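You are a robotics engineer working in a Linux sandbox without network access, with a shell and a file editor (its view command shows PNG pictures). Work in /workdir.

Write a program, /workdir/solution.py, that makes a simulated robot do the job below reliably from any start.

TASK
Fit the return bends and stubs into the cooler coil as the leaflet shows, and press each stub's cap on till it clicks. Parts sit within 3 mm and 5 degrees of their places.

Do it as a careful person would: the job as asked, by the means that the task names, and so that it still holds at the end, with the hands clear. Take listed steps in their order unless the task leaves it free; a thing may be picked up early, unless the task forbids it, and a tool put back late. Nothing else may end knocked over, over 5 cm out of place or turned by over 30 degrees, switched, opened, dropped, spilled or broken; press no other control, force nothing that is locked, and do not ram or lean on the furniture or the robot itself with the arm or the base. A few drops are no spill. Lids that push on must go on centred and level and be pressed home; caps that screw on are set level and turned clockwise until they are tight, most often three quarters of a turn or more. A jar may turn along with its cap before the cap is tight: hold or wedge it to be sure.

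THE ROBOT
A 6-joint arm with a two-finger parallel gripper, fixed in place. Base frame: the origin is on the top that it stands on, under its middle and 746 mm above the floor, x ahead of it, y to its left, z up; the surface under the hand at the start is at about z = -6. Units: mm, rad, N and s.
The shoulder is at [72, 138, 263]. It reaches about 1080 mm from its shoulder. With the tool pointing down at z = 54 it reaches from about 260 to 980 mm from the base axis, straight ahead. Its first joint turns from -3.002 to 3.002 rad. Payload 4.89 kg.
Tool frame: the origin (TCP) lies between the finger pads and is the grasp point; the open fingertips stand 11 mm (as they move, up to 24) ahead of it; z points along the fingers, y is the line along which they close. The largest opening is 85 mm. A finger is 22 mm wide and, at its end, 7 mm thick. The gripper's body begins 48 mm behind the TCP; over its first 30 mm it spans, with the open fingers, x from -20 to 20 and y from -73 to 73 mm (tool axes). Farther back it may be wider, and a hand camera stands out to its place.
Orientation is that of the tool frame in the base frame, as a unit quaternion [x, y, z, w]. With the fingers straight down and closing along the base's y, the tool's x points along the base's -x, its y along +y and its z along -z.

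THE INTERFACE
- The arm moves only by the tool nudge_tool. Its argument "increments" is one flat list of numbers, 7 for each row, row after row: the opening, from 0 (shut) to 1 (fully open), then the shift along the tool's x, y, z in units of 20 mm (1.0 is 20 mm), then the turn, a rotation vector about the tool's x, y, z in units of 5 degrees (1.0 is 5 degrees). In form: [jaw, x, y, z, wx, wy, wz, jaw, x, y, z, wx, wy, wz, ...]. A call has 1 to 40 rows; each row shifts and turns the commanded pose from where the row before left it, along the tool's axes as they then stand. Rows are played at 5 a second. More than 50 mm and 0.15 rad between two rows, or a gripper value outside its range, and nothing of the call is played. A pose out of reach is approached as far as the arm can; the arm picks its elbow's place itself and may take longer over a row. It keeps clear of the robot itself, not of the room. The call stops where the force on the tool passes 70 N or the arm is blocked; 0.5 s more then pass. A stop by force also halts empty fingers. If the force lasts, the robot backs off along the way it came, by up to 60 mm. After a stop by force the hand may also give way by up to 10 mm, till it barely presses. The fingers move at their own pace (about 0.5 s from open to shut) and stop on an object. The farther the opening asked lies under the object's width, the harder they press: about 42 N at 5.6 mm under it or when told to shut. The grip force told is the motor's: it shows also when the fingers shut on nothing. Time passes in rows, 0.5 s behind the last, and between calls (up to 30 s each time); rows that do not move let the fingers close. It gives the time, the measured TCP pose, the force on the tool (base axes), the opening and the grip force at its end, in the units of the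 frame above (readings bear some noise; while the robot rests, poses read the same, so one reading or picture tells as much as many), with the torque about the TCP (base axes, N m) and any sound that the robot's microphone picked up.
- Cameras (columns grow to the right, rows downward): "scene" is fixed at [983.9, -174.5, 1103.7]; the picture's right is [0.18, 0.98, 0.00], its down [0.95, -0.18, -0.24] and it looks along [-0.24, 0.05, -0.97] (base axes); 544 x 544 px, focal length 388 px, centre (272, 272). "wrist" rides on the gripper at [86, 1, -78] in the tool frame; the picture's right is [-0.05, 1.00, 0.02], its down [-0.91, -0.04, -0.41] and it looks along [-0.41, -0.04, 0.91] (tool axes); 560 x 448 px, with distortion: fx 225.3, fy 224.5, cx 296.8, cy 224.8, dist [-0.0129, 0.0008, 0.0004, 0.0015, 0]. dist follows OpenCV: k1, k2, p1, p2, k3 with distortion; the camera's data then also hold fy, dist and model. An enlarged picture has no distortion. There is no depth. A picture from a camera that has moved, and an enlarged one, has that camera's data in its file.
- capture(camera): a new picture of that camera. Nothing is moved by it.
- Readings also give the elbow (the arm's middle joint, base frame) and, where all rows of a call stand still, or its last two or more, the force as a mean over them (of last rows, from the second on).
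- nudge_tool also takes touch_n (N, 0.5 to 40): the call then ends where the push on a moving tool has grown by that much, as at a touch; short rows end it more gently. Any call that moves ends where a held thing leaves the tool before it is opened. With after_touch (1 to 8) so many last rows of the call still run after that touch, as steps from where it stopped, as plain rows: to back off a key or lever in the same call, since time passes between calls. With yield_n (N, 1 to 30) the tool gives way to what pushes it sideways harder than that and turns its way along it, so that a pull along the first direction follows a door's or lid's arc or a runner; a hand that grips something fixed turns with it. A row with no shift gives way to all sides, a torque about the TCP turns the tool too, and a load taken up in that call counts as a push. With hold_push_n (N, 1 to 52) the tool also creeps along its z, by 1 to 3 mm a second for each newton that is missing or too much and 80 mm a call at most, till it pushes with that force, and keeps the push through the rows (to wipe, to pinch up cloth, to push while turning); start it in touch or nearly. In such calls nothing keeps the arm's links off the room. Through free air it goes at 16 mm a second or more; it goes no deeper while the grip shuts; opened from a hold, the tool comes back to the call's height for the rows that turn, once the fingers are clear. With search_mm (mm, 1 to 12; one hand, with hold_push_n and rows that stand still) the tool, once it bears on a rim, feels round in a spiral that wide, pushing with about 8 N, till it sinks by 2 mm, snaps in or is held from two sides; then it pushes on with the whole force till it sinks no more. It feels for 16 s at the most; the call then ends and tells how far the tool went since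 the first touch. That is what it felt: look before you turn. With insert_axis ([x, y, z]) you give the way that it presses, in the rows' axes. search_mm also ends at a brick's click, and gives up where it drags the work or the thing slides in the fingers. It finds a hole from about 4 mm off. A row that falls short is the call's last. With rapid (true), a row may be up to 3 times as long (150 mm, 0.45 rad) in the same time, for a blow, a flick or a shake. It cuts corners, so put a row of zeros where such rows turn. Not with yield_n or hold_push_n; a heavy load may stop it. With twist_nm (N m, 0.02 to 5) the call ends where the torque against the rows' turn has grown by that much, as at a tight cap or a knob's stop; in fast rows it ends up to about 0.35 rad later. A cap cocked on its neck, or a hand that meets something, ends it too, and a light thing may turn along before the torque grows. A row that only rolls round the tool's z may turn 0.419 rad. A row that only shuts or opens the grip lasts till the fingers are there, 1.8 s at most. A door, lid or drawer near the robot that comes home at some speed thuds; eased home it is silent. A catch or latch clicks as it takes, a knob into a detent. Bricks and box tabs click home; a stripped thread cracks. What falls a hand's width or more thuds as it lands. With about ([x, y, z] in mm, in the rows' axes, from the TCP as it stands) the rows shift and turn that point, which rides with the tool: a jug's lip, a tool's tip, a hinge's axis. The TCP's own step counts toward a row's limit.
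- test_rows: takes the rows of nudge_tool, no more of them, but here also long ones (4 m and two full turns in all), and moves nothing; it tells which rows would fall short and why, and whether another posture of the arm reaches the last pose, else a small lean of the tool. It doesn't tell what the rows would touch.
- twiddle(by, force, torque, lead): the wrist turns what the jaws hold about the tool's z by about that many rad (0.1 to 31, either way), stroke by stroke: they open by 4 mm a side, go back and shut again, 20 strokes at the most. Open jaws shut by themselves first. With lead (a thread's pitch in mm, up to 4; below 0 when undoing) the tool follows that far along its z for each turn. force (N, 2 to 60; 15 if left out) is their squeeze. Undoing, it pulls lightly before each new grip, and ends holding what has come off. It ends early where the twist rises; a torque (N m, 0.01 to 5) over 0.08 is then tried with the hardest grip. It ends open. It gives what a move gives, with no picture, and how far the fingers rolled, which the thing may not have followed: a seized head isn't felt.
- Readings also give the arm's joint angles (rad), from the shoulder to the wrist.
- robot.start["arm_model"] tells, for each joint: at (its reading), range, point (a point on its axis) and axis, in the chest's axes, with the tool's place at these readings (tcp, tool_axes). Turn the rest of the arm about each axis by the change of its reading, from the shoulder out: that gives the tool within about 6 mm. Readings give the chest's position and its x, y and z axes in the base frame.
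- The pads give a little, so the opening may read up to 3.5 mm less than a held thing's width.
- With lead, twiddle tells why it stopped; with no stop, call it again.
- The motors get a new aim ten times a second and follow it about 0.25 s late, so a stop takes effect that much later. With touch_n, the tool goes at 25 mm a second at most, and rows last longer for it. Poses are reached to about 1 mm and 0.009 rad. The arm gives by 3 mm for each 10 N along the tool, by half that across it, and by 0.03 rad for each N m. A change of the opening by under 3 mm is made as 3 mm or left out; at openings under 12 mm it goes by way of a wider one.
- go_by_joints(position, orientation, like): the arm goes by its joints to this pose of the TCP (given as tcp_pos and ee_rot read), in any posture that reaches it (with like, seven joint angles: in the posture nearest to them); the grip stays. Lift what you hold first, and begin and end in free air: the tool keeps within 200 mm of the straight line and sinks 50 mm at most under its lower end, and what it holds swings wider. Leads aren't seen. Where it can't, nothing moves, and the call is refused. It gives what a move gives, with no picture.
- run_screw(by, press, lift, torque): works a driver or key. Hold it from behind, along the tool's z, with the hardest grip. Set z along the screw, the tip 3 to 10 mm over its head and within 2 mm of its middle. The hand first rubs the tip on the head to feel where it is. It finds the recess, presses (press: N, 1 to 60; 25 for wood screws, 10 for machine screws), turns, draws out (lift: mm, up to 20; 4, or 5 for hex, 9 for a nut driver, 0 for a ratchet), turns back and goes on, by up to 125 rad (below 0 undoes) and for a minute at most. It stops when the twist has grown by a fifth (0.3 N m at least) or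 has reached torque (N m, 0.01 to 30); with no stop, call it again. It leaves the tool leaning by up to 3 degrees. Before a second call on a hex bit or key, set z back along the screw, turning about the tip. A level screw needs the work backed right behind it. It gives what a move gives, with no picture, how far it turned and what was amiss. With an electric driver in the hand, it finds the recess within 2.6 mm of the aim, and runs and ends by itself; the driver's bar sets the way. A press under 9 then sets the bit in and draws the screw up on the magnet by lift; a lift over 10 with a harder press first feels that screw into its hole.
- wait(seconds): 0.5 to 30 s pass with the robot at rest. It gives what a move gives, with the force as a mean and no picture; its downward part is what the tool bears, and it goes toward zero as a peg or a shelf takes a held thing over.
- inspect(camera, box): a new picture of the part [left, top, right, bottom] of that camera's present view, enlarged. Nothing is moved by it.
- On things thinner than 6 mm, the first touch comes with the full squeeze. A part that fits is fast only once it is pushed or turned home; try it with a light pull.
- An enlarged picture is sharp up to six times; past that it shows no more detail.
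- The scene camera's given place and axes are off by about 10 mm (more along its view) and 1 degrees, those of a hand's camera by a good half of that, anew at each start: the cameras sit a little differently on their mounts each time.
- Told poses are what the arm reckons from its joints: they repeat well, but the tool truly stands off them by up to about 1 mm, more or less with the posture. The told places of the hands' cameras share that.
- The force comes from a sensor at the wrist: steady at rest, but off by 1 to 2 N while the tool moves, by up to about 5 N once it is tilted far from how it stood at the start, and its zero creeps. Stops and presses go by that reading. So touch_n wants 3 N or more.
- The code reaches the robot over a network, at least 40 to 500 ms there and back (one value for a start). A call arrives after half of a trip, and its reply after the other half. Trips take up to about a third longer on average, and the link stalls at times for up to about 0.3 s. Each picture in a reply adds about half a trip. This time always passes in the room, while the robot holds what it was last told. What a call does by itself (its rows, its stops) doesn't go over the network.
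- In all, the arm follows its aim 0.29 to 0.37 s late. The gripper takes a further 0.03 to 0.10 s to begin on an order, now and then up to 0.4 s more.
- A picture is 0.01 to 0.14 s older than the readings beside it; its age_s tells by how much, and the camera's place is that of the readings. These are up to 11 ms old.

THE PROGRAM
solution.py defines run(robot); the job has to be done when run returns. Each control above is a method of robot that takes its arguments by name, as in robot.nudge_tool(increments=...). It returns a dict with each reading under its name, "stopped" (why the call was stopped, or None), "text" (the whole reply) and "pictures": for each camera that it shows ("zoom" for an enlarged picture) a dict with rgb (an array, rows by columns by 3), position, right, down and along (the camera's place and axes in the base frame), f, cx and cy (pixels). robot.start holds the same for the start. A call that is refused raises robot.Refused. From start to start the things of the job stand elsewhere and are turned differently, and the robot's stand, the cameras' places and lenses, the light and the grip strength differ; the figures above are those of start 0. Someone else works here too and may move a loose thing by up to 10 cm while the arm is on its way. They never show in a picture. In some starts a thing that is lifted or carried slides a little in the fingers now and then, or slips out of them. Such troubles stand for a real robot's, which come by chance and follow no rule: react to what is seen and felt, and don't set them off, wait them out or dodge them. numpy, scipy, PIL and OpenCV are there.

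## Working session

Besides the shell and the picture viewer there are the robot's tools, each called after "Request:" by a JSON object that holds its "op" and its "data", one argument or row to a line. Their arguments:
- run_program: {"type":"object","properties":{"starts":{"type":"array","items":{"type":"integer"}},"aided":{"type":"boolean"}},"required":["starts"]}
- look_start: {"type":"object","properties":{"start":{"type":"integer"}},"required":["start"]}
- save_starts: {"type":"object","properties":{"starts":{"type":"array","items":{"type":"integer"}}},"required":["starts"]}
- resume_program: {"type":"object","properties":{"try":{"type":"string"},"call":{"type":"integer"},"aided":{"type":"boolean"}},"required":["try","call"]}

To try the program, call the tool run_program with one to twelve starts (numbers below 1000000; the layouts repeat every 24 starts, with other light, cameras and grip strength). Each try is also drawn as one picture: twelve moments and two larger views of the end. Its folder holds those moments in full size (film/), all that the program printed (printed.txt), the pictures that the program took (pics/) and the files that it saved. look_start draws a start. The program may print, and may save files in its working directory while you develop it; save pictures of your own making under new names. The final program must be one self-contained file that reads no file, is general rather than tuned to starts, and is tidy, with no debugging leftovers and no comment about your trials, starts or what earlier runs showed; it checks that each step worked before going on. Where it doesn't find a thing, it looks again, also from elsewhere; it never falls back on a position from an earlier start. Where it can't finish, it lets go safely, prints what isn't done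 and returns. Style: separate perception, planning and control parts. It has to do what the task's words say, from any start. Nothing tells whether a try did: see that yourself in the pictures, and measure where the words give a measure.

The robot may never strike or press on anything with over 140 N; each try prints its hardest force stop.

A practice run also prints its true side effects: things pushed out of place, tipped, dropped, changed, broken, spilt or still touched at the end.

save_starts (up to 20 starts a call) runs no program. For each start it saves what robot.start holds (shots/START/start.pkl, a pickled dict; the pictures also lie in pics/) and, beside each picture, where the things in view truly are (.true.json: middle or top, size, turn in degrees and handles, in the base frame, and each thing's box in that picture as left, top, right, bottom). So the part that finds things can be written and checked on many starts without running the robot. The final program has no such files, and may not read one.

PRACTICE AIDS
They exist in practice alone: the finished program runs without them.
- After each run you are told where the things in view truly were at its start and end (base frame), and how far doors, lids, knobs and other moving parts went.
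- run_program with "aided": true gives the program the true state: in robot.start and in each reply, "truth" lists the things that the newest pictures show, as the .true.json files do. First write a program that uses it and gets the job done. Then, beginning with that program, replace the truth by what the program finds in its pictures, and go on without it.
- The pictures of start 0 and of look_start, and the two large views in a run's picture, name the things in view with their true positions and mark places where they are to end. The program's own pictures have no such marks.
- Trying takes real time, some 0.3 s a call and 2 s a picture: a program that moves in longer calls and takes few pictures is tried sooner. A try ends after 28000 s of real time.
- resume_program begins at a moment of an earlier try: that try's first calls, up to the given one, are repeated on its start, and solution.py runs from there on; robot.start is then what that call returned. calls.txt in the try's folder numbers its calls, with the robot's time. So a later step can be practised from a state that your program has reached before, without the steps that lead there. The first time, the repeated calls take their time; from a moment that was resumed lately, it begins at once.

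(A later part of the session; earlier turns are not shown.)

```bash
cd /workdir && cat dev/src/30_parts.py
```

```text
# ---------------------------------------------------------------- the parts

class Clutter:
    """What spoils the sight of a part: boxes that hide it, and balls and boards that may look like it."""

    def __init__(self, boxes=(), balls=(), boards=()):
        self.boxes, self.balls, self.boards = list(boxes), joined(balls), list(boards)

    def with_balls(self, balls):
        return Clutter(self.boxes, [self.balls, *balls], self.boards)

    def shows(self, view, points):
        seen = view.contains(view.project(points), 3)
        for box in (*self.boxes, *view.hand):
            seen &= box.entry(view.eye, points, 0.5) > 1
        return seen

    def confuses(self, eye, points):
        confused = in_line_with(eye, points, self.balls)
        for board in self.boards:
            confused |= np.isfinite(board.entry(eye, points, 2.0))
        return confused


def ramp(value, zero, one):
    return np.clip((value - zero) / (one - zero), 0, 1)


def in_line_with(eye, points, balls):
    """Whether the line of sight through each point meets one of the balls."""
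    to_balls = balls[:, :3] - eye
    along = unit(points - eye) @ to_balls.T
    return ((along > 0) & (np.sum(to_balls ** 2, 1) - along ** 2 < balls[:, 3] ** 2)).any(-1)


def outline(part, eye):
    """Points on a part's outline as seen from an eye, with their outward normals.

    Copper that is seen almost along the tube mirrors the bench, so such points are left out.
    """
    shape = part.shape
    local_eye = to_local(part.pose, eye[None])[0]
    to_eye = local_eye - shape.line
    to_eye -= shape.tangents * np.sum(to_eye * shape.tangents, 1, keepdims=True)
    grazed = norm(to_eye) > np.maximum(1.5 * shape.radius, 0.2 * norm(local_eye - shape.line))
    lean = shape.radius / norm(to_eye[grazed])[:, None]
    side = np.cross(shape.tangents, unit(to_eye))[grazed] * np.sqrt(1 - lean ** 2)
    normals = [unit(to_eye[grazed]) * lean + sign * side for sign in (1, -1)]
    points = [shape.line[grazed] + shape.radius * n for n in normals]
    spokes = circle(1.0, 32)
    for end, outward in ((0, -shape.tangents[0]), (-1, shape.tangents[-1])):
        rim = shape.line[end] + shape.radius * spokes
        sight = local_eye - rim
        on_outline = np.sum(spokes * sight, 1) * (sight @ outward) < 0
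        on_outline &= grazed[end] | shape.is_cap | (sight @ outward > 0)
        n = unit(np.cross(np.cross(outward, spokes), sight))
        points.append(rim[on_outline])
        normals.append((n * np.sign(np.sum(n * (spokes + outward), 1, keepdims=True)))[on_outline])
    points, normals = np.vstack(points), np.vstack(normals)
    free = ~in_line_with(local_eye, points + 1.5 * normals, shape.balls[2:-2] if shape.span else shape.balls[:0])
    return to_base(part.pose, points[free]), normals[free] @ part.pose[:3, :3].T


def find_edges(view, part, clutter, reach):
    """Outline points in clear sight, their normals, and how far out the edge lies (nan where none does)."""
    points, normals = outline(part, view.eye)
    beside = points + 1.5 * normals
    clear = clutter.shows(view, beside) & ~clutter.confuses(view.eye, beside)
    points, normals = points[clear], normals[clear]
    if not clear.any():
        return points, normals, np.zeros(0)
    pixel = max(float(np.median(view.pixel_size(points))), 0.2)
    step = pixel / 2
    flank = int(max(2 * pixel, 1.2) / step)
    count = int(max(reach, 1.5 * pixel) / step) + 1
    offsets = np.arange(-count - flank, count + flank + 1) * step
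    pixels = view.project(points[:, None] + normals[:, None] * offsets[:, None])
    tint = sample_pixels(view.tint(part.shape.colour), pixels)
    inside, outside = tint[:, :-2 * flank], tint[:, 2 * flank:]
    colours = np.stack([sample_pixels(view.rgb[..., k], pixels, np.nan) for k in range(3)], -1)
    slope = np.nan_to_num(norm(ndimage.gaussian_filter1d(colours, 1.3, axis=1, order=1)))[:, flank:-flank]
    backdrop = tint[:, len(offsets) // 2:].min(1, keepdims=True)
    outermost = (inside - outside) / np.maximum(inside - backdrop, 0.03)
    strength = slope * ramp(inside - outside, 0.02, 0.08) * ramp(outermost, 0.3, 0.8) * ramp(inside, -0.2, -0.1)
    strength *= ramp(inside, 0.08, 0.16) if part.shape.is_cap else ramp(outside, 0.42, 0.3)
    best = strength[:, 1:-1].argmax(1) + 1
    a, b, c = (strength[np.arange(len(best)), best + k] for k in (-1, 0, 1))
    found = (b > 0.4) & (b >= np.maximum(a, c))
    return points, normals, np.where(found, (best - count + (a - c) / np.minimum(2 * (a + c - 2 * b), -1e-6)) * step, np.nan)


def outline_match(views, part, clutter):
    """For each view, how many outline points lie on an edge, and how many are in clear sight."""
    counts = []
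    for view in views:
        offsets = find_edges(view, part, clutter, 2.0)[2]
        counts.append((np.sum(np.abs(offsets) < 1.0 + 0.4 * view.pixel_size(part.middle)), len(offsets)))
    return np.reshape(counts, (-1, 2)).T


def fit_part(views, part, clutter, reaches=(6, 4, 2.5, 1.5, 1.5), shift=8.0, tilt=0.3, swell=0.3):
    """Moves a part's outline onto the edges.

    shift and tilt tell how far off its pose may be, swell how much thicker or thinner blur may make it look.
    """
    views = [view for view in views if view.contains(view.project(part.middle), -40)]
    centring = make_pose(np.eye(3), part.shape.middle)
    start = part.pose @ centring
    prior = np.diag(1 / np.concatenate([shift * np.ones(3), tilt * np.ones(3), [swell]]) ** 2)
    change = np.zeros(7)
    for reach in reaches if views else ():
        points, normals, offsets = map(np.concatenate, zip(*(find_edges(v, part, clutter, reach) for v in views)))
        found = np.isfinite(offsets)
        levers = np.cross(points - part.middle, normals)
        slopes = np.column_stack([normals @ start[:3, :3], levers @ start[:3, :3], np.ones(len(points))])[found]
        step = np.zeros(7)
        for spread in (reach, reach / 2, reach / 4, reach / 4):
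            weighted = slopes.T / (1 + ((offsets[found] - slopes @ step) / spread) ** 2)
            step = np.linalg.solve(weighted @ slopes + prior, weighted @ offsets[found] - prior @ change)
        change[:6] += step[:6]
        part = Part(part.shape, start @ make_pose(from_rotvec(change[3:6]), change[:3]) @ inverse(centring))
    hits, seen = outline_match(views, part, clutter)
    return Part(part.shape, part.pose, hits.sum() / (seen.sum() + 6))


def disc(radius):
    return cv2.getStructuringElement(cv2.MORPH_ELLIPSE, (2 * max(round(float(radius)), 1) + 1,) * 2)


class Stencil:
    """The patches of one colour in a view, for trying many poses quickly."""

    COARSE = 4

    def __init__(self, view, colour, clutter, level):
        self.view = view
        rows, columns = np.indices(view.rgb.shape[:2])
        pixels = np.stack([columns, rows], -1)
        ahead = view.eye + view.rays(pixels[::self.COARSE, ::self.COARSE] + (self.COARSE - 1) / 2)
        self.free_run = np.min([box.entry(view.eye, ahead, 1.0) for box in (*clutter.boxes, *view.hand)], 0)
        pixel = np.clip(view.pixel_size(view.on_level(view.size / 2, level)), 0.3, 2.5)
        tint = view.tint(colour)
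        standing_out = cv2.morphologyEx(tint, cv2.MORPH_TOPHAT, disc(17 / pixel)) > 0.13
        mask = standing_out & (tint > (-0.1 if colour == "copper" else 0.15))
        if colour == "copper":
            mask |= tint > View.TINTED
        mask = cv2.morphologyEx(mask.astype(np.uint8), cv2.MORPH_CLOSE, disc(2.5 / pixel))
        self.depth = cv2.distanceTransform(mask, cv2.DIST_L2, 5) - cv2.distanceTransform(1 - mask, cv2.DIST_L2, 5)
        confused = ndimage.binary_dilation(clutter.confuses(view.eye, ahead))
        self.doubtful = confused[rows // self.COARSE, columns // self.COARSE] & (mask > 0)
        ridge = (self.depth > ndimage.maximum_filter(self.depth, 3) - 0.7) & (np.abs(self.depth * pixel - 12) < 9)
        self.ridge = pixels[ridge & ~self.doubtful]

    def fill(self, points, radius):
        """How well balls at the points lie within the patches (1 at best), and whether the view tells."""
        pixels = self.view.project(points)
        columns, rows = np.moveaxis(np.clip(pixels + 0.5, 0, self.view.size - 1).astype(int), -1, 0)
        tells = self.view.contains(pixels) & ~self.doubtful[rows, columns]
        tells &= norm(points - self.view.eye) < self.free_run[rows // self.COARSE, columns // self.COARSE]
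        return np.clip(self.depth[rows, columns] * self.view.pixel_size(points) / radius, -1, 1) * tells, tells


def mean_fill(stencils, points, radius):
    fill, tells = np.sum([s.fill(points, radius) for s in stencils], 0).mean(-1)
    return fill / np.maximum(tells + 0.2, 1.5)


def rest_poses(shape):
    """The ways in which a part may stand, lean or lie on a level top at z = 0."""
    rolls = (0, 45, 90) if shape.span else (0, 90)
    for roll in np.radians(rolls):
        axes = turn(0, roll)
        turns = (36 if roll else 18) if shape.span else (18 if roll else 1)
        yield make_pose(turn(2, np.arange(turns) * np.pi / 18) @ axes, -(shape.skin @ axes[2]).min() * UP)


def thinned(points, cell):
    return points[np.unique(np.round(points / cell), axis=0, return_index=True)[1]]


def guess_parts(stencils, shape, level, within):
    """Rough poses at which a kind of part would fill the coloured patches of all views."""
    probes = shape.balls[np.linspace(0, len(shape.balls) - 1, min(11, len(shape.balls))).astype(int), :3]
    guesses = []
    for rests in rest_poses(shape):
        anchors = at(rests, shape.line[len(shape.line) // 2])
        spots = np.vstack([s.view.on_level(s.ridge, level + anchors[0, 2]) for s in stencils])
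        spots = thinned(spots[within(spots)], 4.0)
        spots = spots[mean_fill(stencils, spots[:, None], shape.radius) > 0.25]
        poses = shifted(rests, spots[:, None] - anchors).reshape(-1, 4, 4)
        fills = mean_fill(stencils, to_base(poses, probes), shape.radius)
        middles = at(poses, shape.middle)
        while len(fills) and fills.max() > 0.3:
            best = fills.argmax()
            guesses.append(Part(shape, poses[best], fills[best]))
            fills[norm(middles - middles[best]) < 16] = 0
    return guesses


def explained(views, part, others, clutter):
    """The share of a part's looks that other parts account for."""
    balls = joined(other.balls() for other in others)
    points = part.balls()[:, :3]
    seen = np.concatenate([in_line_with(v.eye, points, balls)[clutter.shows(v, points)] for v in views])
    return seen.mean() if len(seen) else 1.0


def has_its_colour(views, part, clutter):
    points = part.balls()[:, :3]
    own, copper = (np.concatenate([v.sample(v.tint(colour), points)[clutter.shows(v, points)] for v in views] + [[0]])
                   for colour in (part.shape.colour, "copper"))
    return np.percentile(own, 80) > 0.24 and (part.shape.colour != "red" or np.median(own) > 0.72 * np.median(copper))


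def find_parts(views, shapes, clutter, level, within):
    """The parts that rest at about a level, where within() holds, and that two views or more confirm."""
    stencils = {colour: [Stencil(v, colour, clutter, level) for v in views] for colour in {s.colour for s in shapes}}
    guesses = [part for shape in shapes for part in guess_parts(stencils[shape.colour], shape, level + 2, within)]
    guesses = [guess for guess in guesses if has_its_colour(views, guess, clutter)]
    fitted = []
    for guess in sorted(guesses, key=lambda g: -g.match * len(g.shape.line) ** 0.3)[:160]:
        if explained(views, guess, [part for part in fitted if part.match > 0.9 and part.shape.span], clutter) > 0.7:
            continue
        part = fit_part(views, guess, clutter, tilt=0.01 if guess.shape.is_cap else 0.1)
        hits, seen = outline_match(views, part, clutter)
        if part.match > 0.5 and -5 < part.foot - level < 24 and np.sum(hits > 0.4 * seen + 4) >= 2:
            fitted.append(part)
    parts = []
    for part in sorted(fitted, key=lambda p: -(p.match + 0.04 * (p.tilt < 0.3)) * len(p.shape.line) ** 0.2):
        if explained(views, part, parts, clutter) < 0.55 and has_its_colour(views, part, clutter):
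            parts.append(part)
    return parts


# ---------------------------------------------------------------- the bench as a whole

class Ground:
    """A map of the bench: which cells are bare, and which lie under a blue rack."""

    def __init__(self, coil):
        self.cells = to_base(coil.pose, level_grid(np.arange(-700, 701, 9), np.arange(-280, 1100, 9), 0).reshape(-1, 3))
        self.bare = np.zeros(len(self.cells), bool)
        self.rack = self.bare.copy()

    def update(self, views, clutter, level):
        self.cells[:, 2] = level
        seen, bare, blue = np.zeros((3, len(self.cells)), bool)
        for view in views:
            shown = clutter.shows(view, self.cells) & (view.pixel_size(self.cells) < 2.5)
            shown &= angle_between(view.eye - self.cells, UP) < 1.0
            light = cv2.medianBlur(cv2.morphologyEx(view.log_channel(1), cv2.MORPH_CLOSE, disc(3)), 5)
            contrast = view.sample(cv2.morphologyEx(light, cv2.MORPH_GRADIENT, disc(3)), self.cells)
            cool, warm = (view.sample(view.tint(colour), self.cells) for colour in ("blue", "copper"))
            lit = view.sample(light, self.cells) > np.median(light) - 0.65
            seen |= shown
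            bare |= shown & lit & (contrast < 0.25) & (-0.12 < cool) & (cool < 0.18) & (warm < 0.1)
            blue |= shown & (cool > 0.2)
        self.bare[seen] = bare[seen]
        self.rack = (self.rack | blue) & ~bare


class Scene:
    """What the robot knows of the things on the bench. The first easel holds the coil's leaflet."""

    def __init__(self, kinematics, coil):
        self.kinematics, self.coil = kinematics, coil
        self.kit = Kit(coil.scale)
        self.ground = Ground(coil)
        self.easels, self.parts = [], []
        self.seated = {}

    def on_bench(self, x, y):
        return at(self.coil.pose, (x, y, self.coil.bench - self.coil.pose[2, 3]))

    def _solids(self, without):
        boxes = ROBOT_STAND + self.coil.boxes() + [b for e in self.easels if e not in without for b in e.boxes()]
        return boxes, [self.coil.balls()] + [p.balls() for p in (*self.parts, *self.seated.values()) if p not in without]

    def clutter(self, *without):
        return Clutter(*self._solids(without), [easel.board() for easel in self.easels])

    def room(self, *without):
        boxes, balls = self._solids(without)
        ribs = self.ground.cells[self.ground.rack]
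        for part in self.parts:
            ribs = ribs[cKDTree(part.balls()[:, :2]).query(ribs[:, :2])[0] > (30 if part.shape.colour == "blue" else 12)]
        if self.ground not in without:
            balls.append(make_balls(ribs + 10 * UP, 8.0))
        return Room(self.kinematics, self.coil.bench, boxes, balls)

    def update_ground(self, views):
        self.ground.update(views, self.clutter(), self.coil.bench)

    def missed_parts(self, views):
        """The loose parts that these views ought to show, but don't."""
        counts = [outline_match(views, part, self.clutter(part)).sum(1) for part in self.parts]
        return [part for part, (hits, seen) in zip(self.parts, counts) if seen > 30 and hits < 0.3 * seen]

    def update_parts(self, views, middle, radius):
        """Brings the loose parts round a point up to date, on the bench and on top of the coil."""
        area = Box(self.coil.pose, (-620, -260, -200), (620, 470, 200))
        top = Box(self.coil.pose, (-140, -115, -200), (140, 115, 200))
        clutter = self.clutter(*self.parts)
        found = []
        for region, level in ((area, self.coil.bench), (top, self.coil.plate)):
            found += find_parts(views, self.kit.shapes, clutter.with_balls(p.balls() for p in found), level,
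                                lambda p: (region.distance(p) < 0) & (norm((p - middle)[:, :2]) < radius))
        missed = self.missed_parts(views)
        self.parts = found + [p for p in self.parts if p not in missed and not any(map(p.overlaps, found))]
        self.update_ground(views)
```

```bash
cd /workdir && cat dev/src/40_arm.py dev/src/50_grasp.py
```

```text
# ======================================================================================
# Planning
# ======================================================================================

FULL_OPENING = 85.0
TOOL_DOWN = np.diag([-1.0, 1.0, -1.0])
ROBOT_STAND = [Box(np.eye(4), (-135, -217, 0), (161, 137, 102)), Box(np.eye(4), (-115, -197, 0), (-65, -147, 1200))]


def fingertip(opening):
    """How far the fingertips stand ahead of the TCP; they swing on a 57 mm link."""
    return np.sqrt(57.0 ** 2 - (opening / 2 - 6.3) ** 2) - 33.0


def gripper_boxes(opening, tool=np.eye(4)):
    """The two pads first, then the rest of the fingers and the gripper's body."""
    w, tip = opening / 2, fingertip(opening)
    fingers = [((-11, w, tip - 38), (11, w + 7, tip)),
               ((-8, w + 7, tip - 30), (8, w + 14, tip - 5)),
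               ((-14, w + 3, tip - 42), (14, w + 21, tip - 30)),
               ((-19, w, -48), (19, min(w + 36, 73), tip - 42))]
    boxes = [Box(tool, np.multiply(low, (1, side, 1)), np.multiply(high, (1, side, 1)))
             for low, high in fingers for side in (1, -1)]
    return boxes + [Box(tool, (-20, -73, -78), (20, 73, -48))]


def hand_boxes(opening):
    """The gripper with its housing and the camera, in the tool frame."""
    return gripper_boxes(opening) + [Box(np.eye(4), (-52, -60, -145), (45, 60, -78)),
                                     Box(np.eye(4), (45, -30, -125), (112, 30, -64))]


class Kinematics:
    """The arm in its elbow-up posture. Joints: base, shoulder, elbow and the three of the wrist."""

    JOINTS = [0, 1, 3, 4, 5, 6]
    SPIN_MARGIN = 0.08
    LEAST_ELBOW = 0.12
    NEAREST_WRIST = 175.0

    def __init__(self, start):
        model = start["arm_model"]
        points = np.array(model["point"], float)
        self.range = np.array(model["range"])[self.JOINTS]
        self.shoulder = points[0] + start["chest position"]
        local = (points - points[0]) @ turn(2, model["at"][0])
        self.upper_side, self.fore_side, self.wrist_side = local[[1, 3, 5], 1]
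        self.upper = norm((local[3] - local[1])[::2])
        self.fore = norm((local[4] - local[3])[::2])
        to_tcp = np.array(model["tcp"]) - points[5]
        self.wrist = -to_tcp @ model["axis"][5]
        self.tool = to_tcp @ model["axis"][6]
        self.span = np.sqrt(self.upper ** 2 + self.fore ** 2 + 2 * self.upper * self.fore * np.cos(self.LEAST_ELBOW))

    def _chain(self, q):
        base = turn(2, q[..., 0])
        side = base[..., 1]
        elbow = self.shoulder + (base @ turn(1, q[..., 1]))[..., 2] * self.upper
        wrist = elbow + (base @ turn(1, q[..., 1] + q[..., 2]))[..., 2] * self.fore
        pitched = base @ turn(1, q[..., 1] + q[..., 2] - q[..., 3])
        axes = pitched @ turn(0, np.pi / 2 - q[..., 4]) @ turn(2, -q[..., 5]) @ TOOL_DOWN
        knuckle = wrist + side * self.wrist_side + pitched[..., 0] * self.wrist
        return side, elbow, wrist, pitched[..., 0], knuckle, axes

    def forward(self, q):
        *_, knuckle, axes = self._chain(q)
        return make_pose(axes, knuckle + axes[..., 2] * self.tool)

    def aim(self, place, direction, spin):
        """Joints that put the TCP at a place with the fingers along a direction, and whether they do.

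        A place that is too far is drawn in toward the base at its own height.
        """
        knuckle = place - self.tool * direction - self.shoulder
        radius = np.maximum(norm(knuckle[..., :2]), self.wrist_side + 1)
        base = np.arctan2(knuckle[..., 1], knuckle[..., 0]) - np.arcsin(self.wrist_side / radius)
        d = np.einsum("...i,...ij->...j", direction, turn(2, base))
        pitch = np.arctan2(-d[..., 0], -d[..., 2])
        out = np.sqrt(radius ** 2 - self.wrist_side ** 2) - self.wrist * np.cos(pitch)
        up = np.clip(knuckle[..., 2] + self.wrist * np.sin(pitch), -self.span, self.span)
        fits = (np.hypot(out, up) <= self.span) & (out > self.NEAREST_WRIST) & (np.abs(d[..., 1]) < 0.9)
        out = np.minimum(out, np.sqrt(self.span ** 2 - up ** 2))
        cosine = (out ** 2 + up ** 2 - self.upper ** 2 - self.fore ** 2) / (2 * self.upper * self.fore)
        elbow = np.arccos(np.clip(cosine, -1, 1))
        lift = np.arctan2(out, up) - np.arctan2(self.fore * np.sin(elbow), self.upper + self.fore * np.cos(elbow))
        q = np.stack([base, lift, elbow, lift + elbow - pitch, np.pi / 2 - np.arcsin(d[..., 1]), spin + 0 * base], -1)
        return q, fits & np.all((q > self.range[:, 0] + 0.02) & (q < self.range[:, 1] - 0.02), -1)

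    def solve(self, pose):
        q, fits = self.aim(pose[..., :3, 3], pose[..., :3, 2], 0.0)
        x = np.einsum("...i,...ij->...j", pose[..., :3, 0], self.forward(q)[..., :3, :3])
        q[..., 5] = np.arctan2(x[..., 1], x[..., 0])
        return q, fits & (np.abs(q[..., 5]) < self.range[5, 1] - self.SPIN_MARGIN)

    def links(self, q):
        """The links as capsules (end, end, radius), the shoulder and the upper arm first."""
        side, elbow, wrist, ahead, knuckle, axes = self._chain(q)
        root = self.shoulder + 0 * side
        return [(root, root + side * (self.upper_side + 8), 61.0),
                (root + side * self.upper_side, elbow + side * self.upper_side, 50.0),
                (elbow + side * 20, elbow + side * (self.upper_side + 15), 60.0),
                (elbow + side * self.fore_side, wrist + side * self.fore_side, 40.0),
                (wrist - side * 20, wrist + side * self.wrist_side, 44.0),
                (knuckle - ahead * (self.wrist + 20), knuckle, 44.0),
                (knuckle - axes[..., 2] * 20, knuckle + axes[..., 2] * 100, 44.0)]


class Room:
    """What the robot has to keep clear of: the bench, boxes, and balls (x, y, z, radius).

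    With a heading, the first joint has to stay near that angle.
    """

    def __init__(self, kinematics, bench, boxes=(), balls=(), heading=None):
        self.kinematics, self.bench, self.heading = kinematics, bench, heading
        self.boxes, self.balls = list(boxes), joined(balls)
        self.tree = cKDTree(self.balls[:, :3])
        self.spikes = joined([self.balls, *(make_balls(box.edge_points(12.0), 0) for box in self.boxes)])
        self.spike_tree = cKDTree(self.spikes[:, :3])

    def distance(self, points, bench=True, balls=True):
        d = points[..., 2] - self.bench if bench else np.full(points.shape[:-1], 1e3)
        for box in self.boxes:
            d = np.minimum(d, box.distance(points))
        if balls and len(self.balls):
            gap, index = self.tree.query(points, distance_upper_bound=120)
            d = np.minimum(d, gap - self.balls[index % len(self.balls), 3])
        return d

    def arm_gap(self, q):
        """For each row of joints, the least gap between the links and the room or each other."""
        links = self.kinematics.links(q)
        gaps = [] if self.heading is None else [36 - 200 * np.abs(q[:, 0] - self.heading)]
        for index, (a, b, radius) in enumerate(links):
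            count = int(norm(b[0] - a[0]) / 22) + 2
            gaps.append(self.distance(np.linspace(a, b, count), bench=index > 1, balls=index > 2).min(0) - radius)
        tool = self.kinematics.forward(q)
        column = (links[0][0] * [1, 1, 0], links[0][0], 78.0)
        outer = [(at(tool, (80, 0, -90)), 48.0), (at(tool, (0, 0, -70)), 75.0), (at(tool, (0, 0, 0)), 35.0)]
        outer += [(end, radius) for link in links[4:] for end, radius in ((link[0], link[2]), (link[1], link[2]))]
        for (a, b, radius), (middle, size) in itertools.product((column, links[0], links[1]), outer):
            share = np.clip(np.sum((middle - a) * (b - a), -1) / np.sum((b - a) ** 2, -1), 0, 1)
            gaps.append(norm(middle - a - share[:, None] * (b - a)) - radius - size)
        return np.min(gaps, 0)

    def hand_gap(self, tools, opening):
        """For each tool pose, the least gap between the hand and the things on the bench."""
        gaps = np.full(len(tools), 60.0)
        for box in hand_boxes(opening):
            gaps = np.minimum(gaps, self.distance(to_base(tools, box.corners()), False, False).min(1))
            if len(self.spikes):
                poses = tools @ box.pose
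                near = cKDTree(poses[:, :3, 3]).sparse_distance_matrix(
                    self.spike_tree, norm(box.half) + 36, output_type="ndarray")
                i, spikes = near["i"], self.spikes[near["j"]]
                local = np.einsum("ni,nij->nj", spikes[:, :3] - poses[i, :3, 3], poses[i, :3, :3])
                np.minimum.at(gaps, i, box_distance(local, box.half) - spikes[:, 3])
        return gaps

    def hand_height(self, tools, opening):
        """For each tool pose, how high the hand's lowest corner is over the bench."""
        corners = np.vstack([box.corners() for box in hand_boxes(opening)])
        return to_base(tools, corners)[..., 2].min(1) - self.bench

    def gap(self, q, opening, load=None):
        """The least gap of arm, hand and load (balls in the tool frame) for each row of joints."""
        tools = self.kinematics.forward(q)
        gaps = [self.arm_gap(q), self.hand_gap(tools, opening), self.hand_height(tools, opening)]
        if load is not None:
            gaps.append((self.distance(to_base(tools, load[:, :3])) - load[:, 3]).min(1))
        return np.min(gaps, 0)


def joint_line(kinematics, first, last, step=12.0):
    """Joints along the TCP's straight way between two (place, direction, spin)."""
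    count = max(norm(last[0] - first[0]) / step, angle_between(first[1], last[1]) / 0.04,
                abs(last[2] - first[2]) / 0.04)
    places, directions, spins = (np.linspace(a, b, int(count) + 2) for a, b in zip(first, last))
    outward = places[:, :2] - kinematics.shoulder[:2]
    least = min(norm(outward[0]), norm(outward[-1]), 380.0)
    places[:, :2] += unit(outward) * np.maximum(least - norm(outward), 0)[:, None]
    return kinematics.aim(places, unit(directions), spins)[0]


def plan_path(room, start, goal, opening, load=None, margin=22.0):
    """Joints of the lowest clear way up, across and down between two rows of joints, or None."""
    kinematics = room.kinematics
    ends = np.array([start, goal])
    a, b = ((pose[:3, 3], pose[:3, 2], q[5]) for pose, q in zip(kinematics.forward(ends), ends))
    end_gaps = room.gap(ends, opening, load)
    top = max(a[0][2], b[0][2])
    routes = [[a, b]] if norm(a[0] - b[0]) < 220 else []
    for height in [top] + [h for h in (110, 160, 210, 260, 320, 380, 450, 520) if h > top]:
        routes.append([a, ([*a[0][:2], height], *a[1:]), ([*b[0][:2], height], *b[1:]), b])
    best, best_slack = None, -np.inf
    for route in routes:
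        route = [(np.array(place), direction, spin) for place, direction, spin in route]
        path = np.vstack([joint_line(kinematics, u, v) for u, v in zip(route, route[1:])])
        places = kinematics.forward(path)[:, :3, 3]
        near_ends = [gap - 2 + 0.1 * norm(places - end[0]) for gap, end in zip(end_gaps, (a, b))]
        gaps = room.gap(path, opening, load)
        slack = (gaps - np.minimum(margin, np.min(near_ends, 0))).min()
        if slack >= 0:
            return path
        if slack > best_slack and gaps.min() >= min(5.0, end_gaps.min() - 1):
            best, best_slack = path, slack
    return best


def tool_axes(direction, yaw):
    """Tool axes with the fingers along a direction, leant there from straight down at a yaw."""
    direction, yaw = np.broadcast_arrays(direction, np.asarray(yaw)[..., None])
    lean = unit(np.cross(-UP, direction)) * angle_between(-UP, direction)[..., None]
    return from_rotvec(lean.reshape(-1, 3)).reshape(lean.shape + (3,)) @ turn(2, yaw[..., 0]) @ TOOL_DOWN


def cone(leans, count):
    """Directions that lean from straight down by the given angles, all round."""
    return np.vstack([circle(np.sin(lean), count if lean else 1) - np.cos(lean) * UP for lean in leans])


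def plan_viewpoint(room, camera, joints, opening, target, radius, eyes, costs, spin=None):
    """Tool poses, the best first, from which the hand camera sees a ball about a target from one of some eyes.

    camera is the camera's place in the tool frame. The ball is kept in the part of the
    picture that the fingers leave free; upright poses near the present joints are preferred.
    """
    kinematics = room.kinematics
    slack = np.clip(0.5 - radius / norm(target - eyes).min(), 0, 0.25)
    bearings = unit([(np.tan(x - 0.13), np.tan(y), 1) for x in np.unique([-slack, slack])
                     for y in (-0.2 - slack, 0, 0.2 + slack)])
    facing = np.swapaxes(TOOL_DOWN @ tool_axes(bearings @ TOOL_DOWN, 0.0), -1, -2)
    yaws = np.arange(16) * np.pi / 8
    axes = tool_axes(unit(target - eyes)[:, None], yaws[None])[:, :, None] @ facing
    poses = make_pose(axes, eyes[:, None, None] - axes @ camera).reshape(-1, 4, 4)
    q, fits = kinematics.solve(poses)
    cost = np.repeat(costs, len(yaws) * len(bearings))
    cost += angle_between(poses[:, :3, 2], -UP) + norm(poses[:, :3, 3] - kinematics.forward(joints)[:3, 3]) / 600
    cost += 0.3 * np.abs(q[:, 5] - joints[5]) if spin is None else 2.0 * np.abs(q[:, 5] - spin)
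    fits &= (q[:, 2] > 0.4) & (poses[:, 2, 2] < -0.5)
    if room.heading is not None:
        fits &= np.abs(q[:, 0] - room.heading) < 0.08
    order = np.flatnonzero(fits)[np.argsort(cost[fits])]
    for first in range(0, len(order), 200):
        batch = order[first:first + 200]
        batch = batch[room.arm_gap(q[batch]) > 14]
        if len(batch):
            clear = np.minimum(room.hand_gap(poses[batch], opening), room.hand_height(poses[batch], opening)) > 24
            yield from poses[batch[clear][:2]]


class Transfer:
    """One way to take a part and set it down: tool poses, the part's pose at the end, and the grip's width."""

    def __init__(self, pick, place, goal, width, cost):
        self.pick, self.place, self.goal, self.width, self.cost = pick, place, goal, width, cost
        self.opening = width + JAW_PLAY


JAW_PLAY = 12.0
APPROACH = 45.0
LIFT = 24.0
GRASP_DIRECTIONS = cone(np.radians([0, 8, 16, 24, 31, 38, 45, 52, 60]), 24)


def backed(tools, distance):
    return shifted(tools, -distance * tools[..., :3, 2])


def grasp_candidates(part):
    """Tool poses whose pads close across the part's centre line, and what speaks against each."""
    shape, axes = part.shape, part.pose[:3, :3]
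    directions = np.vstack([GRASP_DIRECTIONS, -axes[:, 2]])
    last = len(shape.line) - 1
    spots = [last // 2] if shape.is_cap else np.linspace(0, last, 13 if shape.span else 9).round().astype(int)[1:-1]
    bites = (6.0, 3.0, 0.0) if shape.is_cap else (15.0, 9.0, 5.0, -1.5)
    poses, costs = [], []
    for spot in spots:
        crossing = np.cross(directions, axes @ shape.tangents[spot])
        slanted = norm(crossing) > 0.1
        z, y = np.tile(directions[slanted], (2, 1)), unit(np.vstack([crossing[slanted], -crossing[slanted]]))
        if shape.span:
            cost = 0.6 * np.arccos(np.minimum(np.abs(y @ axes[:, 1]), 1)) + 2.5 * abs(spot / last - 0.5)
        else:
            z, y = np.vstack([z, np.tile(-axes[:, 2], (24, 1))]), np.vstack([y, circle(1.0, 24) @ axes.T])
            cost = 0.0 if shape.is_cap else 0.5 * (1 - spot / last)
        for rank, bite in enumerate(bites):
            place = at(part.pose, shape.line[spot]) - z * (fingertip(2 * shape.radius) - bite)
            poses.append(make_pose(np.stack([np.cross(y, z), y, z], -1), place))
            costs.append(cost + 0.15 * rank + 0.5 * angle_between(z, -UP))
    return np.vstack(poses), np.concatenate(costs)


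def centred_grips(part, tools):
    """The tool poses centred on what lies between the pads, that width, and whether the grip is sound."""
    shape = part.shape
    thickness = 2 * shape.radius
    in_hand = inverse(tools) @ part.pose

    def between_pads(points):
        return np.all(np.abs(points - [0, 0, fingertip(thickness) - 19]) < [11, shape.radius + JAW_PLAY, 19], -1)

    skin = to_base(in_hand, shape.skin.reshape(-1, 3))
    gripped = between_pads(skin)
    low, high = np.where(gripped, skin[..., 1], 0).min(1), np.where(gripped, skin[..., 1], 0).max(1)
    sound = (high - low < thickness + 2.5) & (between_pads(to_base(in_hand, shape.line)).sum(1) >= 4)
    middles = to_base(in_hand, shape.balls[:, :3])
    for box in gripper_boxes(thickness)[2:] + hand_boxes(thickness + JAW_PLAY):
        sound &= box.distance(middles).min(1) > shape.radius + 1.5
    return shifted(tools, tools[:, :3, 1] * (low + high)[:, None] / 2), high - low, sound


def crampedness(room, tools, opening):
    """What it costs to bring the hand to these poses and away again; infinite where it can't be done."""
    costs = np.zeros(len(tools))
    for poses in (tools, backed(tools, APPROACH / 2), backed(tools, APPROACH), shifted(tools, LIFT * UP)):
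        joints, fits = room.kinematics.solve(poses)
        costs[~fits] = np.inf
        for gap_of, least, ample in ((lambda k: room.hand_height(poses[k], opening), 1.2, 2.0),
                                     (lambda k: room.arm_gap(joints[k]), 3.0, 25.0),
                                     (lambda k: room.hand_gap(poses[k], opening), 1.5, 10.0)):
            left = np.flatnonzero(np.isfinite(costs))
            if len(left):
                gaps = gap_of(left)
                costs[left] = np.maximum(costs[left], np.where(gaps < least, np.inf, np.maximum(1 - gaps / ample, 0) ** 2))
    return costs


def plan_transfer(room, part, goals, goal_costs=0.0):
    """The best way to bring a part to one of some poses, or None."""
    kinematics = room.kinematics
    picks, costs = grasp_candidates(part)
    joints, fits = kinematics.solve(picks)
    costs += 0.03 * np.abs(joints[:, 5]) + np.maximum(0.45 - joints[:, 2], 0)
    order = np.flatnonzero(fits)[np.argsort(costs[fits])]
    opening = 2 * part.shape.radius + JAW_PLAY
    carry = goals @ inverse(part.pose)
    best = None
    for first in range(0, len(order), 150):
        batch = order[first:first + 150]
        bound = best.cost if best else np.inf
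        if costs[batch[0]] > bound - 0.05:
            break
        tools, widths, sound = centred_grips(part, picks[batch])
        taking = np.full(len(batch), np.inf)
        taking[sound] = costs[batch[sound]] + crampedness(room, tools[sound], opening)
        places = carry[:, None] @ tools
        totals = taking + np.reshape(goal_costs, (-1, 1)) + 0.5 * angle_between(places[..., :3, 2], -UP)
        g, k = np.nonzero((totals < bound) & (places[..., 2, 2] < -0.45))
        place_joints, reached = kinematics.solve(places[g, k])
        totals = totals[g, k] + 0.03 * np.abs(place_joints[:, 5])
        tried = np.flatnonzero(reached)[np.argsort(totals[reached])[:300]]
        g, k = g[tried], k[tried]
        totals = totals[tried] + crampedness(room, places[g, k], opening)
        if len(totals) and totals.min() < bound:
            g, k = g[totals.argmin()], k[totals.argmin()]
            best = Transfer(tools[k], places[g, k], goals[g], widths[k], totals.min())
    return best


def equal_poses(shape, pose):
    """The poses in which a part looks as it does in this one."""
    count = 2 if shape.span else 24
    spins = make_pose(turn(2, np.arange(count) * 2 * np.pi / count), np.zeros(3))
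    if not shape.span and not shape.is_cap:
        spins = np.vstack([spins, spins @ make_pose(turn(0, np.pi), shape.height * UP)])
    return pose @ spins


def plan_seats(coil, kit, links, long_stub_first):
    """Every part at its place, grouped by the leaflet's steps: long bends, short bends, stubs, caps."""
    floors = coil.sockets - Coil.SEAT_DEPTH * coil.scale * UP
    long_bends, short_bends, stubs, caps = steps = [], [], [], []
    for a, b in floors[np.array(links)]:
        pose = make_pose(turn(2, np.arctan2(*(b - a)[1::-1])), (a + b) / 2)
        if norm(b - a) > 1.2 * kit.short_bend.span:
            long_bends.append(Part(kit.long_bend, pose))
        else:
            short_bends.append(Part(kit.short_bend, pose))
    tubes = (kit.long_stub, kit.short_stub) if long_stub_first else (kit.short_stub, kit.long_stub)
    for floor, stub, cap in zip(floors[[Coil.INLET, Coil.OUTLET]], tubes, (kit.red_cap, kit.blue_cap)):
        stubs.append(Part(stub, make_pose(np.eye(3), floor)))
        caps.append(Part(cap, make_pose(np.eye(3), floor + (stub.height - Coil.SEAT_DEPTH * coil.scale) * UP)))
    return steps


def plan_rest_poses(scene, part):
    """Poses on bare bench within easy reach at which a part can be set down for a new grip, and their costs."""
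    ground, room = scene.ground, scene.room(part)
    own = cKDTree(part.balls()[:, :2]).query(ground.cells[:, :2])[0] < 16
    space = np.minimum(cKDTree(ground.cells[~ground.bare & ~own]).query(ground.cells)[0] + 10,
                       room.distance(ground.cells + 45 * UP, bench=False))
    reach = norm((ground.cells - scene.kinematics.shoulder)[:, :2])
    costs = (np.maximum(110 - space, 0) / 80 + np.maximum(np.abs(reach - 590) - 170, 0) / 150
             + norm(ground.cells - part.middle) / 2000)
    costs[(space < 32 + part.shape.span / 2) | ~ground.bare | (to_local(scene.coil.pose, ground.cells)[:, 1] > 430)] = np.inf
    spots, spot_costs = [], []
    while len(spots) < 7 and np.isfinite(costs.min()):
        spots.append(ground.cells[costs.argmin()])
        spot_costs.append(costs.min())
        costs[norm(ground.cells - spots[-1]) < 90] = np.inf
    attitudes = [np.eye(3)] if part.shape.span or part.shape.is_cap else [np.eye(3), turn(0, np.pi)]
    axes = (turn(2, np.arange(16) * np.pi / 8)[:, None] @ np.array(attitudes)).reshape(-1, 3, 3)
    middle = part.shape.middle
    poses = make_pose(axes, np.reshape(spots, (-1, 1, 3)) + middle - axes @ middle)
    return poses.reshape(-1, 4, 4), np.repeat(spot_costs, len(axes))


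EASEL_OPENING = 50.0
EASEL_LIFT = 22.0


def plan_easel_grip(scene, easel, goal):
    """A tool pose on an easel's top edge from which it can be carried straight to a goal, or None."""
    kinematics = scene.kinematics
    options = np.array(list(itertools.product((0, -0.05, 0.05, -0.1, 0.1), np.radians(np.arange(-45, 46, 15)), (0, np.pi))))
    axes = easel.sheet[:3, :3] @ turn(2, options[:, 1]) @ turn(0, np.pi / 2) @ turn(2, options[:, 2])
    grips = make_pose(axes, easel.top_edge(options[:, 0]) - easel.sheet[:3, :3] @ [0, 7, 2])
    joints, fits = kinematics.solve(grips)
    costs = 6 * np.abs(options[:, 0]) + 0.4 * np.abs(options[:, 1]) + 0.05 * np.abs(joints[:, 5])
    room = scene.room(easel)
    for change in easel_way(easel, goal, 5):
        on_way, reached = kinematics.solve(change @ grips)
        fits &= reached & (np.abs(on_way[:, 5] - joints[:, 5]) < 2) & (room.gap(on_way, EASEL_OPENING) > 5)
    for end in (easel, goal):
        alone = Room(kinematics, room.bench, end.boxes())
        for distance in (0, APPROACH + 15):
            at_end, reached = kinematics.solve(backed(end.pose @ inverse(easel.pose) @ grips, distance))
            gaps = alone.arm_gap(at_end)
            fits &= reached & (gaps > -4)
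            costs += np.maximum(15 - gaps, 0) / 30
    return grips[fits][costs[fits].argmin()] if fits.any() else None


def easel_way(easel, goal, count):
    """Even steps from an easel's place to a goal, as changes of pose."""
    change = goal.values - easel.values
    change[3] = wrap(change[3])
    return [Leaflet(*easel.values + share * change).pose @ inverse(easel.pose) for share in np.linspace(0, 1, count)]


def plan_easel_shift(scene, easel, postures):
    """The nearest place on bare bench at which an easel leaves room for some rows of joints, and a grip for it."""
    kinematics, ground, room = scene.kinematics, scene.ground, scene.room(easel)
    taken = ground.cells[~ground.bare & (easel.boxes()[1].distance(ground.cells) > 28)]
    taken = taken[norm(taken - easel.pose[:3, 3]) < 650]
    frame = np.vstack([box.edge_points(20.0) for box in easel.boxes()[:2]])
    arm = joined(make_balls(np.linspace(a, b, 12), radius) for a, b, radius in kinematics.links(postures))
    hand = to_base(kinematics.forward(postures), np.vstack([box.corners() for box in hand_boxes(30.0)]))
    body = joined([arm, make_balls(hand, 0)])
    body = body[body[:, 2] - body[:, 3] < easel.top_edge()[0, 2] + 40]
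    pivot = at(easel.pose, (0, easel.width / 4, 0))
    shifts = np.array(list(itertools.product(range(-300, 301, 20), range(-100, 221, 20), range(-48, 49, 8))), float)
    shifts = shifts[np.argsort(norm(shifts * [1, 1, 3]))]
    for margin, (x, y, degrees) in itertools.product((24, 12), shifts):
        axes = turn(2, np.radians(degrees))
        change = make_pose(axes, pivot - axes @ pivot + easel.pose[:3, :3] @ [x, y, 0])
        goal = easel.moved(change)
        if (goal.board().distance(body[:, :3]) - body[:, 3]).min() < margin or goal.boxes()[1].distance(taken).min() < 6:
            continue
        gaps = [room.distance(to_base(step, frame), bench=False).min() for step in easel_way(easel, goal, 7)]
        if min(gaps) >= min(10, gaps[0] - 1):
            grip = plan_easel_grip(scene, easel, goal)
            if grip is not None:
                return goal, grip
    return None
```

```bash
cd /workdir && cat dev/rec.py dev/lib.py build.sh; sed -n 1,110p dev/src/20_view.py; ls runs
```

```text
import pickle as _pickle, time as _time, traceback as _tb
class _Rec:
    def __init__(s, robot):
        s._r = robot; s.start = robot.start; s.Refused = robot.Refused; s.log = [('start', {}, robot.start)]
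    def __getattr__(s, name):
        f = getattr(s._r, name)
        def call(**kw):
            o = f(**kw); s.log.append((name, kw, o))
            hs = [l for l in o['text'].splitlines() if l.startswith('heard')]
            if hs or (o['stopped'] and 'as much as was asked' not in o['stopped']): print('   #%d' % (len(s.log) - 1), 't', o.get('time'), hs, o['stopped'], o.get('tcp_pos'))
            return o
        return call
_run = run
_REC = [None]
def DBG(*a):
    print('#%d' % (len(_REC[0].log) - 1), *[np.round(x, 2).tolist() if isinstance(x, (np.ndarray, float, np.floating)) else x for x in a])
def run(robot):
    r = _REC[0] = _Rec(robot); t = _time.process_time()
    try: _run(r)
    except Exception: print(_tb.format_exc()); raise
    finally:
        _pickle.dump(r.log, open('log.pkl', 'wb')); print('cpu', round(_time.process_time() - t), 'calls', len(r.log)); print(' ' * 3200)
import glob, pickle, sys, os
_src = ''.join(open(f).read() for f in sorted(glob.glob('/workdir/dev/src/*.py')))
open('/workdir/dev/_all.py','w').write(_src)
sys.path.insert(0,'/workdir/dev')
from _all import *
np.set_printoptions(precision=2, suppress=True, linewidth=170)
def load(name): return pickle.load(open(f'/workdir/runs/{name}/log.pkl','rb'))
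def save(name, rgb): cv2.imwrite(f'/workdir/v/{name}.png', np.clip(rgb,0,255).astype(np.uint8)[...,::-1] if rgb.ndim==3 else np.clip(rgb,0,255).astype(np.uint8))
def mont(name, ims, cols, w):
    out=[]
    for im in ims:
        im=np.clip(np.asarray(im),0,255).astype(np.uint8)
        if im.ndim==2: im=np.dstack([im]*3)
        out.append(cv2.resize(im,(w,int(im.shape[0]*w/im.shape[1])),interpolation=cv2.INTER_AREA if w<im.shape[1] else cv2.INTER_CUBIC))
    H=max(i.shape[0] for i in out)
    out=[np.vstack([i,np.zeros((H-i.shape[0],w,3),np.uint8)]) for i in out]
    while len(out)%cols: out.append(np.zeros((H,w,3),np.uint8))
    save(name,np.vstack([np.hstack(out[i:i+cols]) for i in range(0,len(out),cols)]))
def views_of(log, mounts=None):
    mounts = mounts or {'wrist':Mount(),'scene':Mount()}
    out={}; 
    for i,(n,kw,o) in enumerate(log):
        if 'ee_rot' in o: pose=make_pose(Rotation.from_quat(o['ee_rot']).as_matrix(),o['tcp_pos']); op=o['opening']
        if n=='inspect':
            v=View(o['pictures']['zoom'],mounts[kw['camera']],gripper_boxes(op,pose)); v.tool=pose; v.cam=kw['camera']; v.truth=o.get('truth'); v.opening=op; out[i]=v
    return out
def overlay(v, parts, cl, half=60, size=300, reach=3, mask=True):
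    p=parts[0]; c=v.project(p.middle); h=half/v.pixel_size(p.middle); k=size/(2*h)
    A=np.array([[k,0,size/2-k*c[0]],[0,k,size/2-k*c[1]]])
    im=cv2.warpAffine(np.clip(v.rgb,0,255).astype(np.uint8),A,(size,size),flags=cv2.INTER_CUBIC)
    t=cv2.warpAffine(v.tint(p.shape.colour),A,(size,size)); m=np.dstack([np.clip(t*400,0,255),(t>View.TINTED)*120,np.clip(t*400,0,255)])
    for p in parts:
        P,N,O=find_edges(v,p,cl,reach)
        for a,n,o in zip(P,N,O):
            q=A@[*v.project(a),1]; cv2.circle(im,(int(q[0]*8),int(q[1]*8)),8,(0,255,0) if np.isfinite(o) else (255,0,255),-1,cv2.LINE_AA,3)
            if np.isfinite(o):
                r=A@[*v.project(a+o*n),1]; cv2.line(im,(int(q[0]*8),int(q[1]*8)),(int(r[0]*8),int(r[1]*8)),(255,255,0),1,cv2.LINE_AA,3)
    return [im,m] if mask else [im]
#!/bin/sh
cd /workdir && cat dev/src/*.py dev/rec.py > solution.py && python3 -c "import solution"
# ======================================================================================
# Perception
# ======================================================================================


class Mount:
    """How a camera truly sits against its told place (a shift and a turn in its own axes), and its colour cast."""

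    LEVER = 200.0

    def __init__(self, error=(0, 0, 0, 0, 0, 0)):
        self.set(error)
        self.cast = np.zeros(3, np.float32)

    def set(self, error):
        self.error = np.array(error, float)
        self.pose = make_pose(from_rotvec(self.error[3:] / self.LEVER), self.error[:3])


class View:
    """An undistorted picture with its camera; hand holds the gripper's boxes at that moment."""

    COLOURS = {"copper": (0.8, -0.6, -0.2), "red": (1.0, -1.5, 0.5), "blue": (-0.7, -0.3, 1.0)}
    TINTED = 0.26

    def __init__(self, picture, mount, hand=()):
        self.rgb = np.asarray(picture["rgb"], np.float32)
        axes = np.column_stack([picture["right"], picture["down"], picture["along"]])
        self.told = make_pose(Rotation.from_matrix(axes).as_matrix(), picture["position"])
        self.mount, self.hand = mount, hand
        self.f = float(picture["f"])
        self.centre = np.array([picture["cx"], picture["cy"]]) - 0.5
        self.size = np.array(self.rgb.shape[1::-1])
        self.tints = {}

    @property
    def pose(self):
        return self.told @ self.mount.pose

    @property
    def eye(self):
        return self.pose[:3, 3]

    def with_mount(self, mount):
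        other = copy.copy(self)
        other.mount = mount
        return other

    def project(self, points):
        pose = self.pose
        d = (points - pose[:3, 3]) @ pose[:3, :3]
        return self.centre + self.f * d[..., :2] / np.maximum(d[..., 2:], 5.0)

    def pixel_size(self, points):
        pose = self.pose
        return (points - pose[:3, 3]) @ pose[:3, 2] / self.f

    def rays(self, pixels):
        xy = (np.asarray(pixels, float) - self.centre) / self.f
        return unit(np.concatenate([xy, np.ones(xy.shape[:-1] + (1,))], -1) @ self.pose[:3, :3].T)

    def on_level(self, pixels, z):
        rays = self.rays(pixels)
        return self.eye + rays * (z - self.eye[2]) / np.minimum(rays[..., 2:], -1e-3)

    def contains(self, pixels, margin=0):
        return np.all((pixels >= margin) & (pixels <= self.size - 1 - margin), -1)

    def sample(self, image, points, outside=0.0):
        return sample_pixels(image, self.project(points), outside)

    def log_channel(self, channel):
        return np.log(self.rgb[..., channel] + 15)

    def log_colours(self):
        return np.log(cv2.GaussianBlur(self.rgb, (0, 0), 0.8) + 10)

    def tint(self, colour):
        """How strongly each pixel has a colour: 0 for grey, over TINTED for things of that colour."""
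        key = colour, self.mount.cast.tobytes()
        if key not in self.tints:
            self.tints[key] = (self.log_colours() - self.mount.cast) @ np.array(self.COLOURS[colour], np.float32)
        return self.tints[key]


def sample_pixels(image, pixels, outside=0.0):
    return ndimage.map_coordinates(image, [pixels[..., 1], pixels[..., 0]], output=np.float32, order=1, cval=outside)


# ---------------------------------------------------------------- the coil

def find_coil(view, rim_z):
    """Looks for the 5 x 4 pattern of dark sockets; gives (quality, rough Coil) or (0, None)."""
    cell = 3.0
    xs, ys = np.arange(-200, 1150, cell), np.arange(-1050, 1050, cell)
    plane = level_grid(xs, ys, rim_z - 7)
    green = view.log_channel(1)
    flat = view.sample(green, plane, float(np.median(green)))
    dark = cv2.GaussianBlur(flat, (0, 0), 16 / cell) - cv2.GaussianBlur(flat, (0, 0), 7.5 / cell)
    peaks = (dark == ndimage.maximum_filter(dark, 7)) & (dark > 0.03)
    if peaks.sum() < 12:
        return 0.0, None
    spots = plane[peaks][:, :2] @ [1, 1j]
    nearness = np.exp(-(ndimage.distance_transform_edt(~peaks) * cell / 7) ** 2)

    def near(z):
        return sample_pixels(nearness, np.stack([(z.imag - ys[0]) / cell, (z.real - xs[0]) / cell], -1))

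    grid = Coil.GRID[:, :2] @ [1, 1j]
    gaps = np.concatenate([grid + 0.5, grid + 0.5j, grid + 0.5 + 0.5j])
003_start13
005_start13
006_start13
007_start13
008_start0
008_start1
008_start10
008_start11
008_start2
008_start3
008_start4
008_start5
008_start6
008_start7
008_start8
008_start9
009_start0
```

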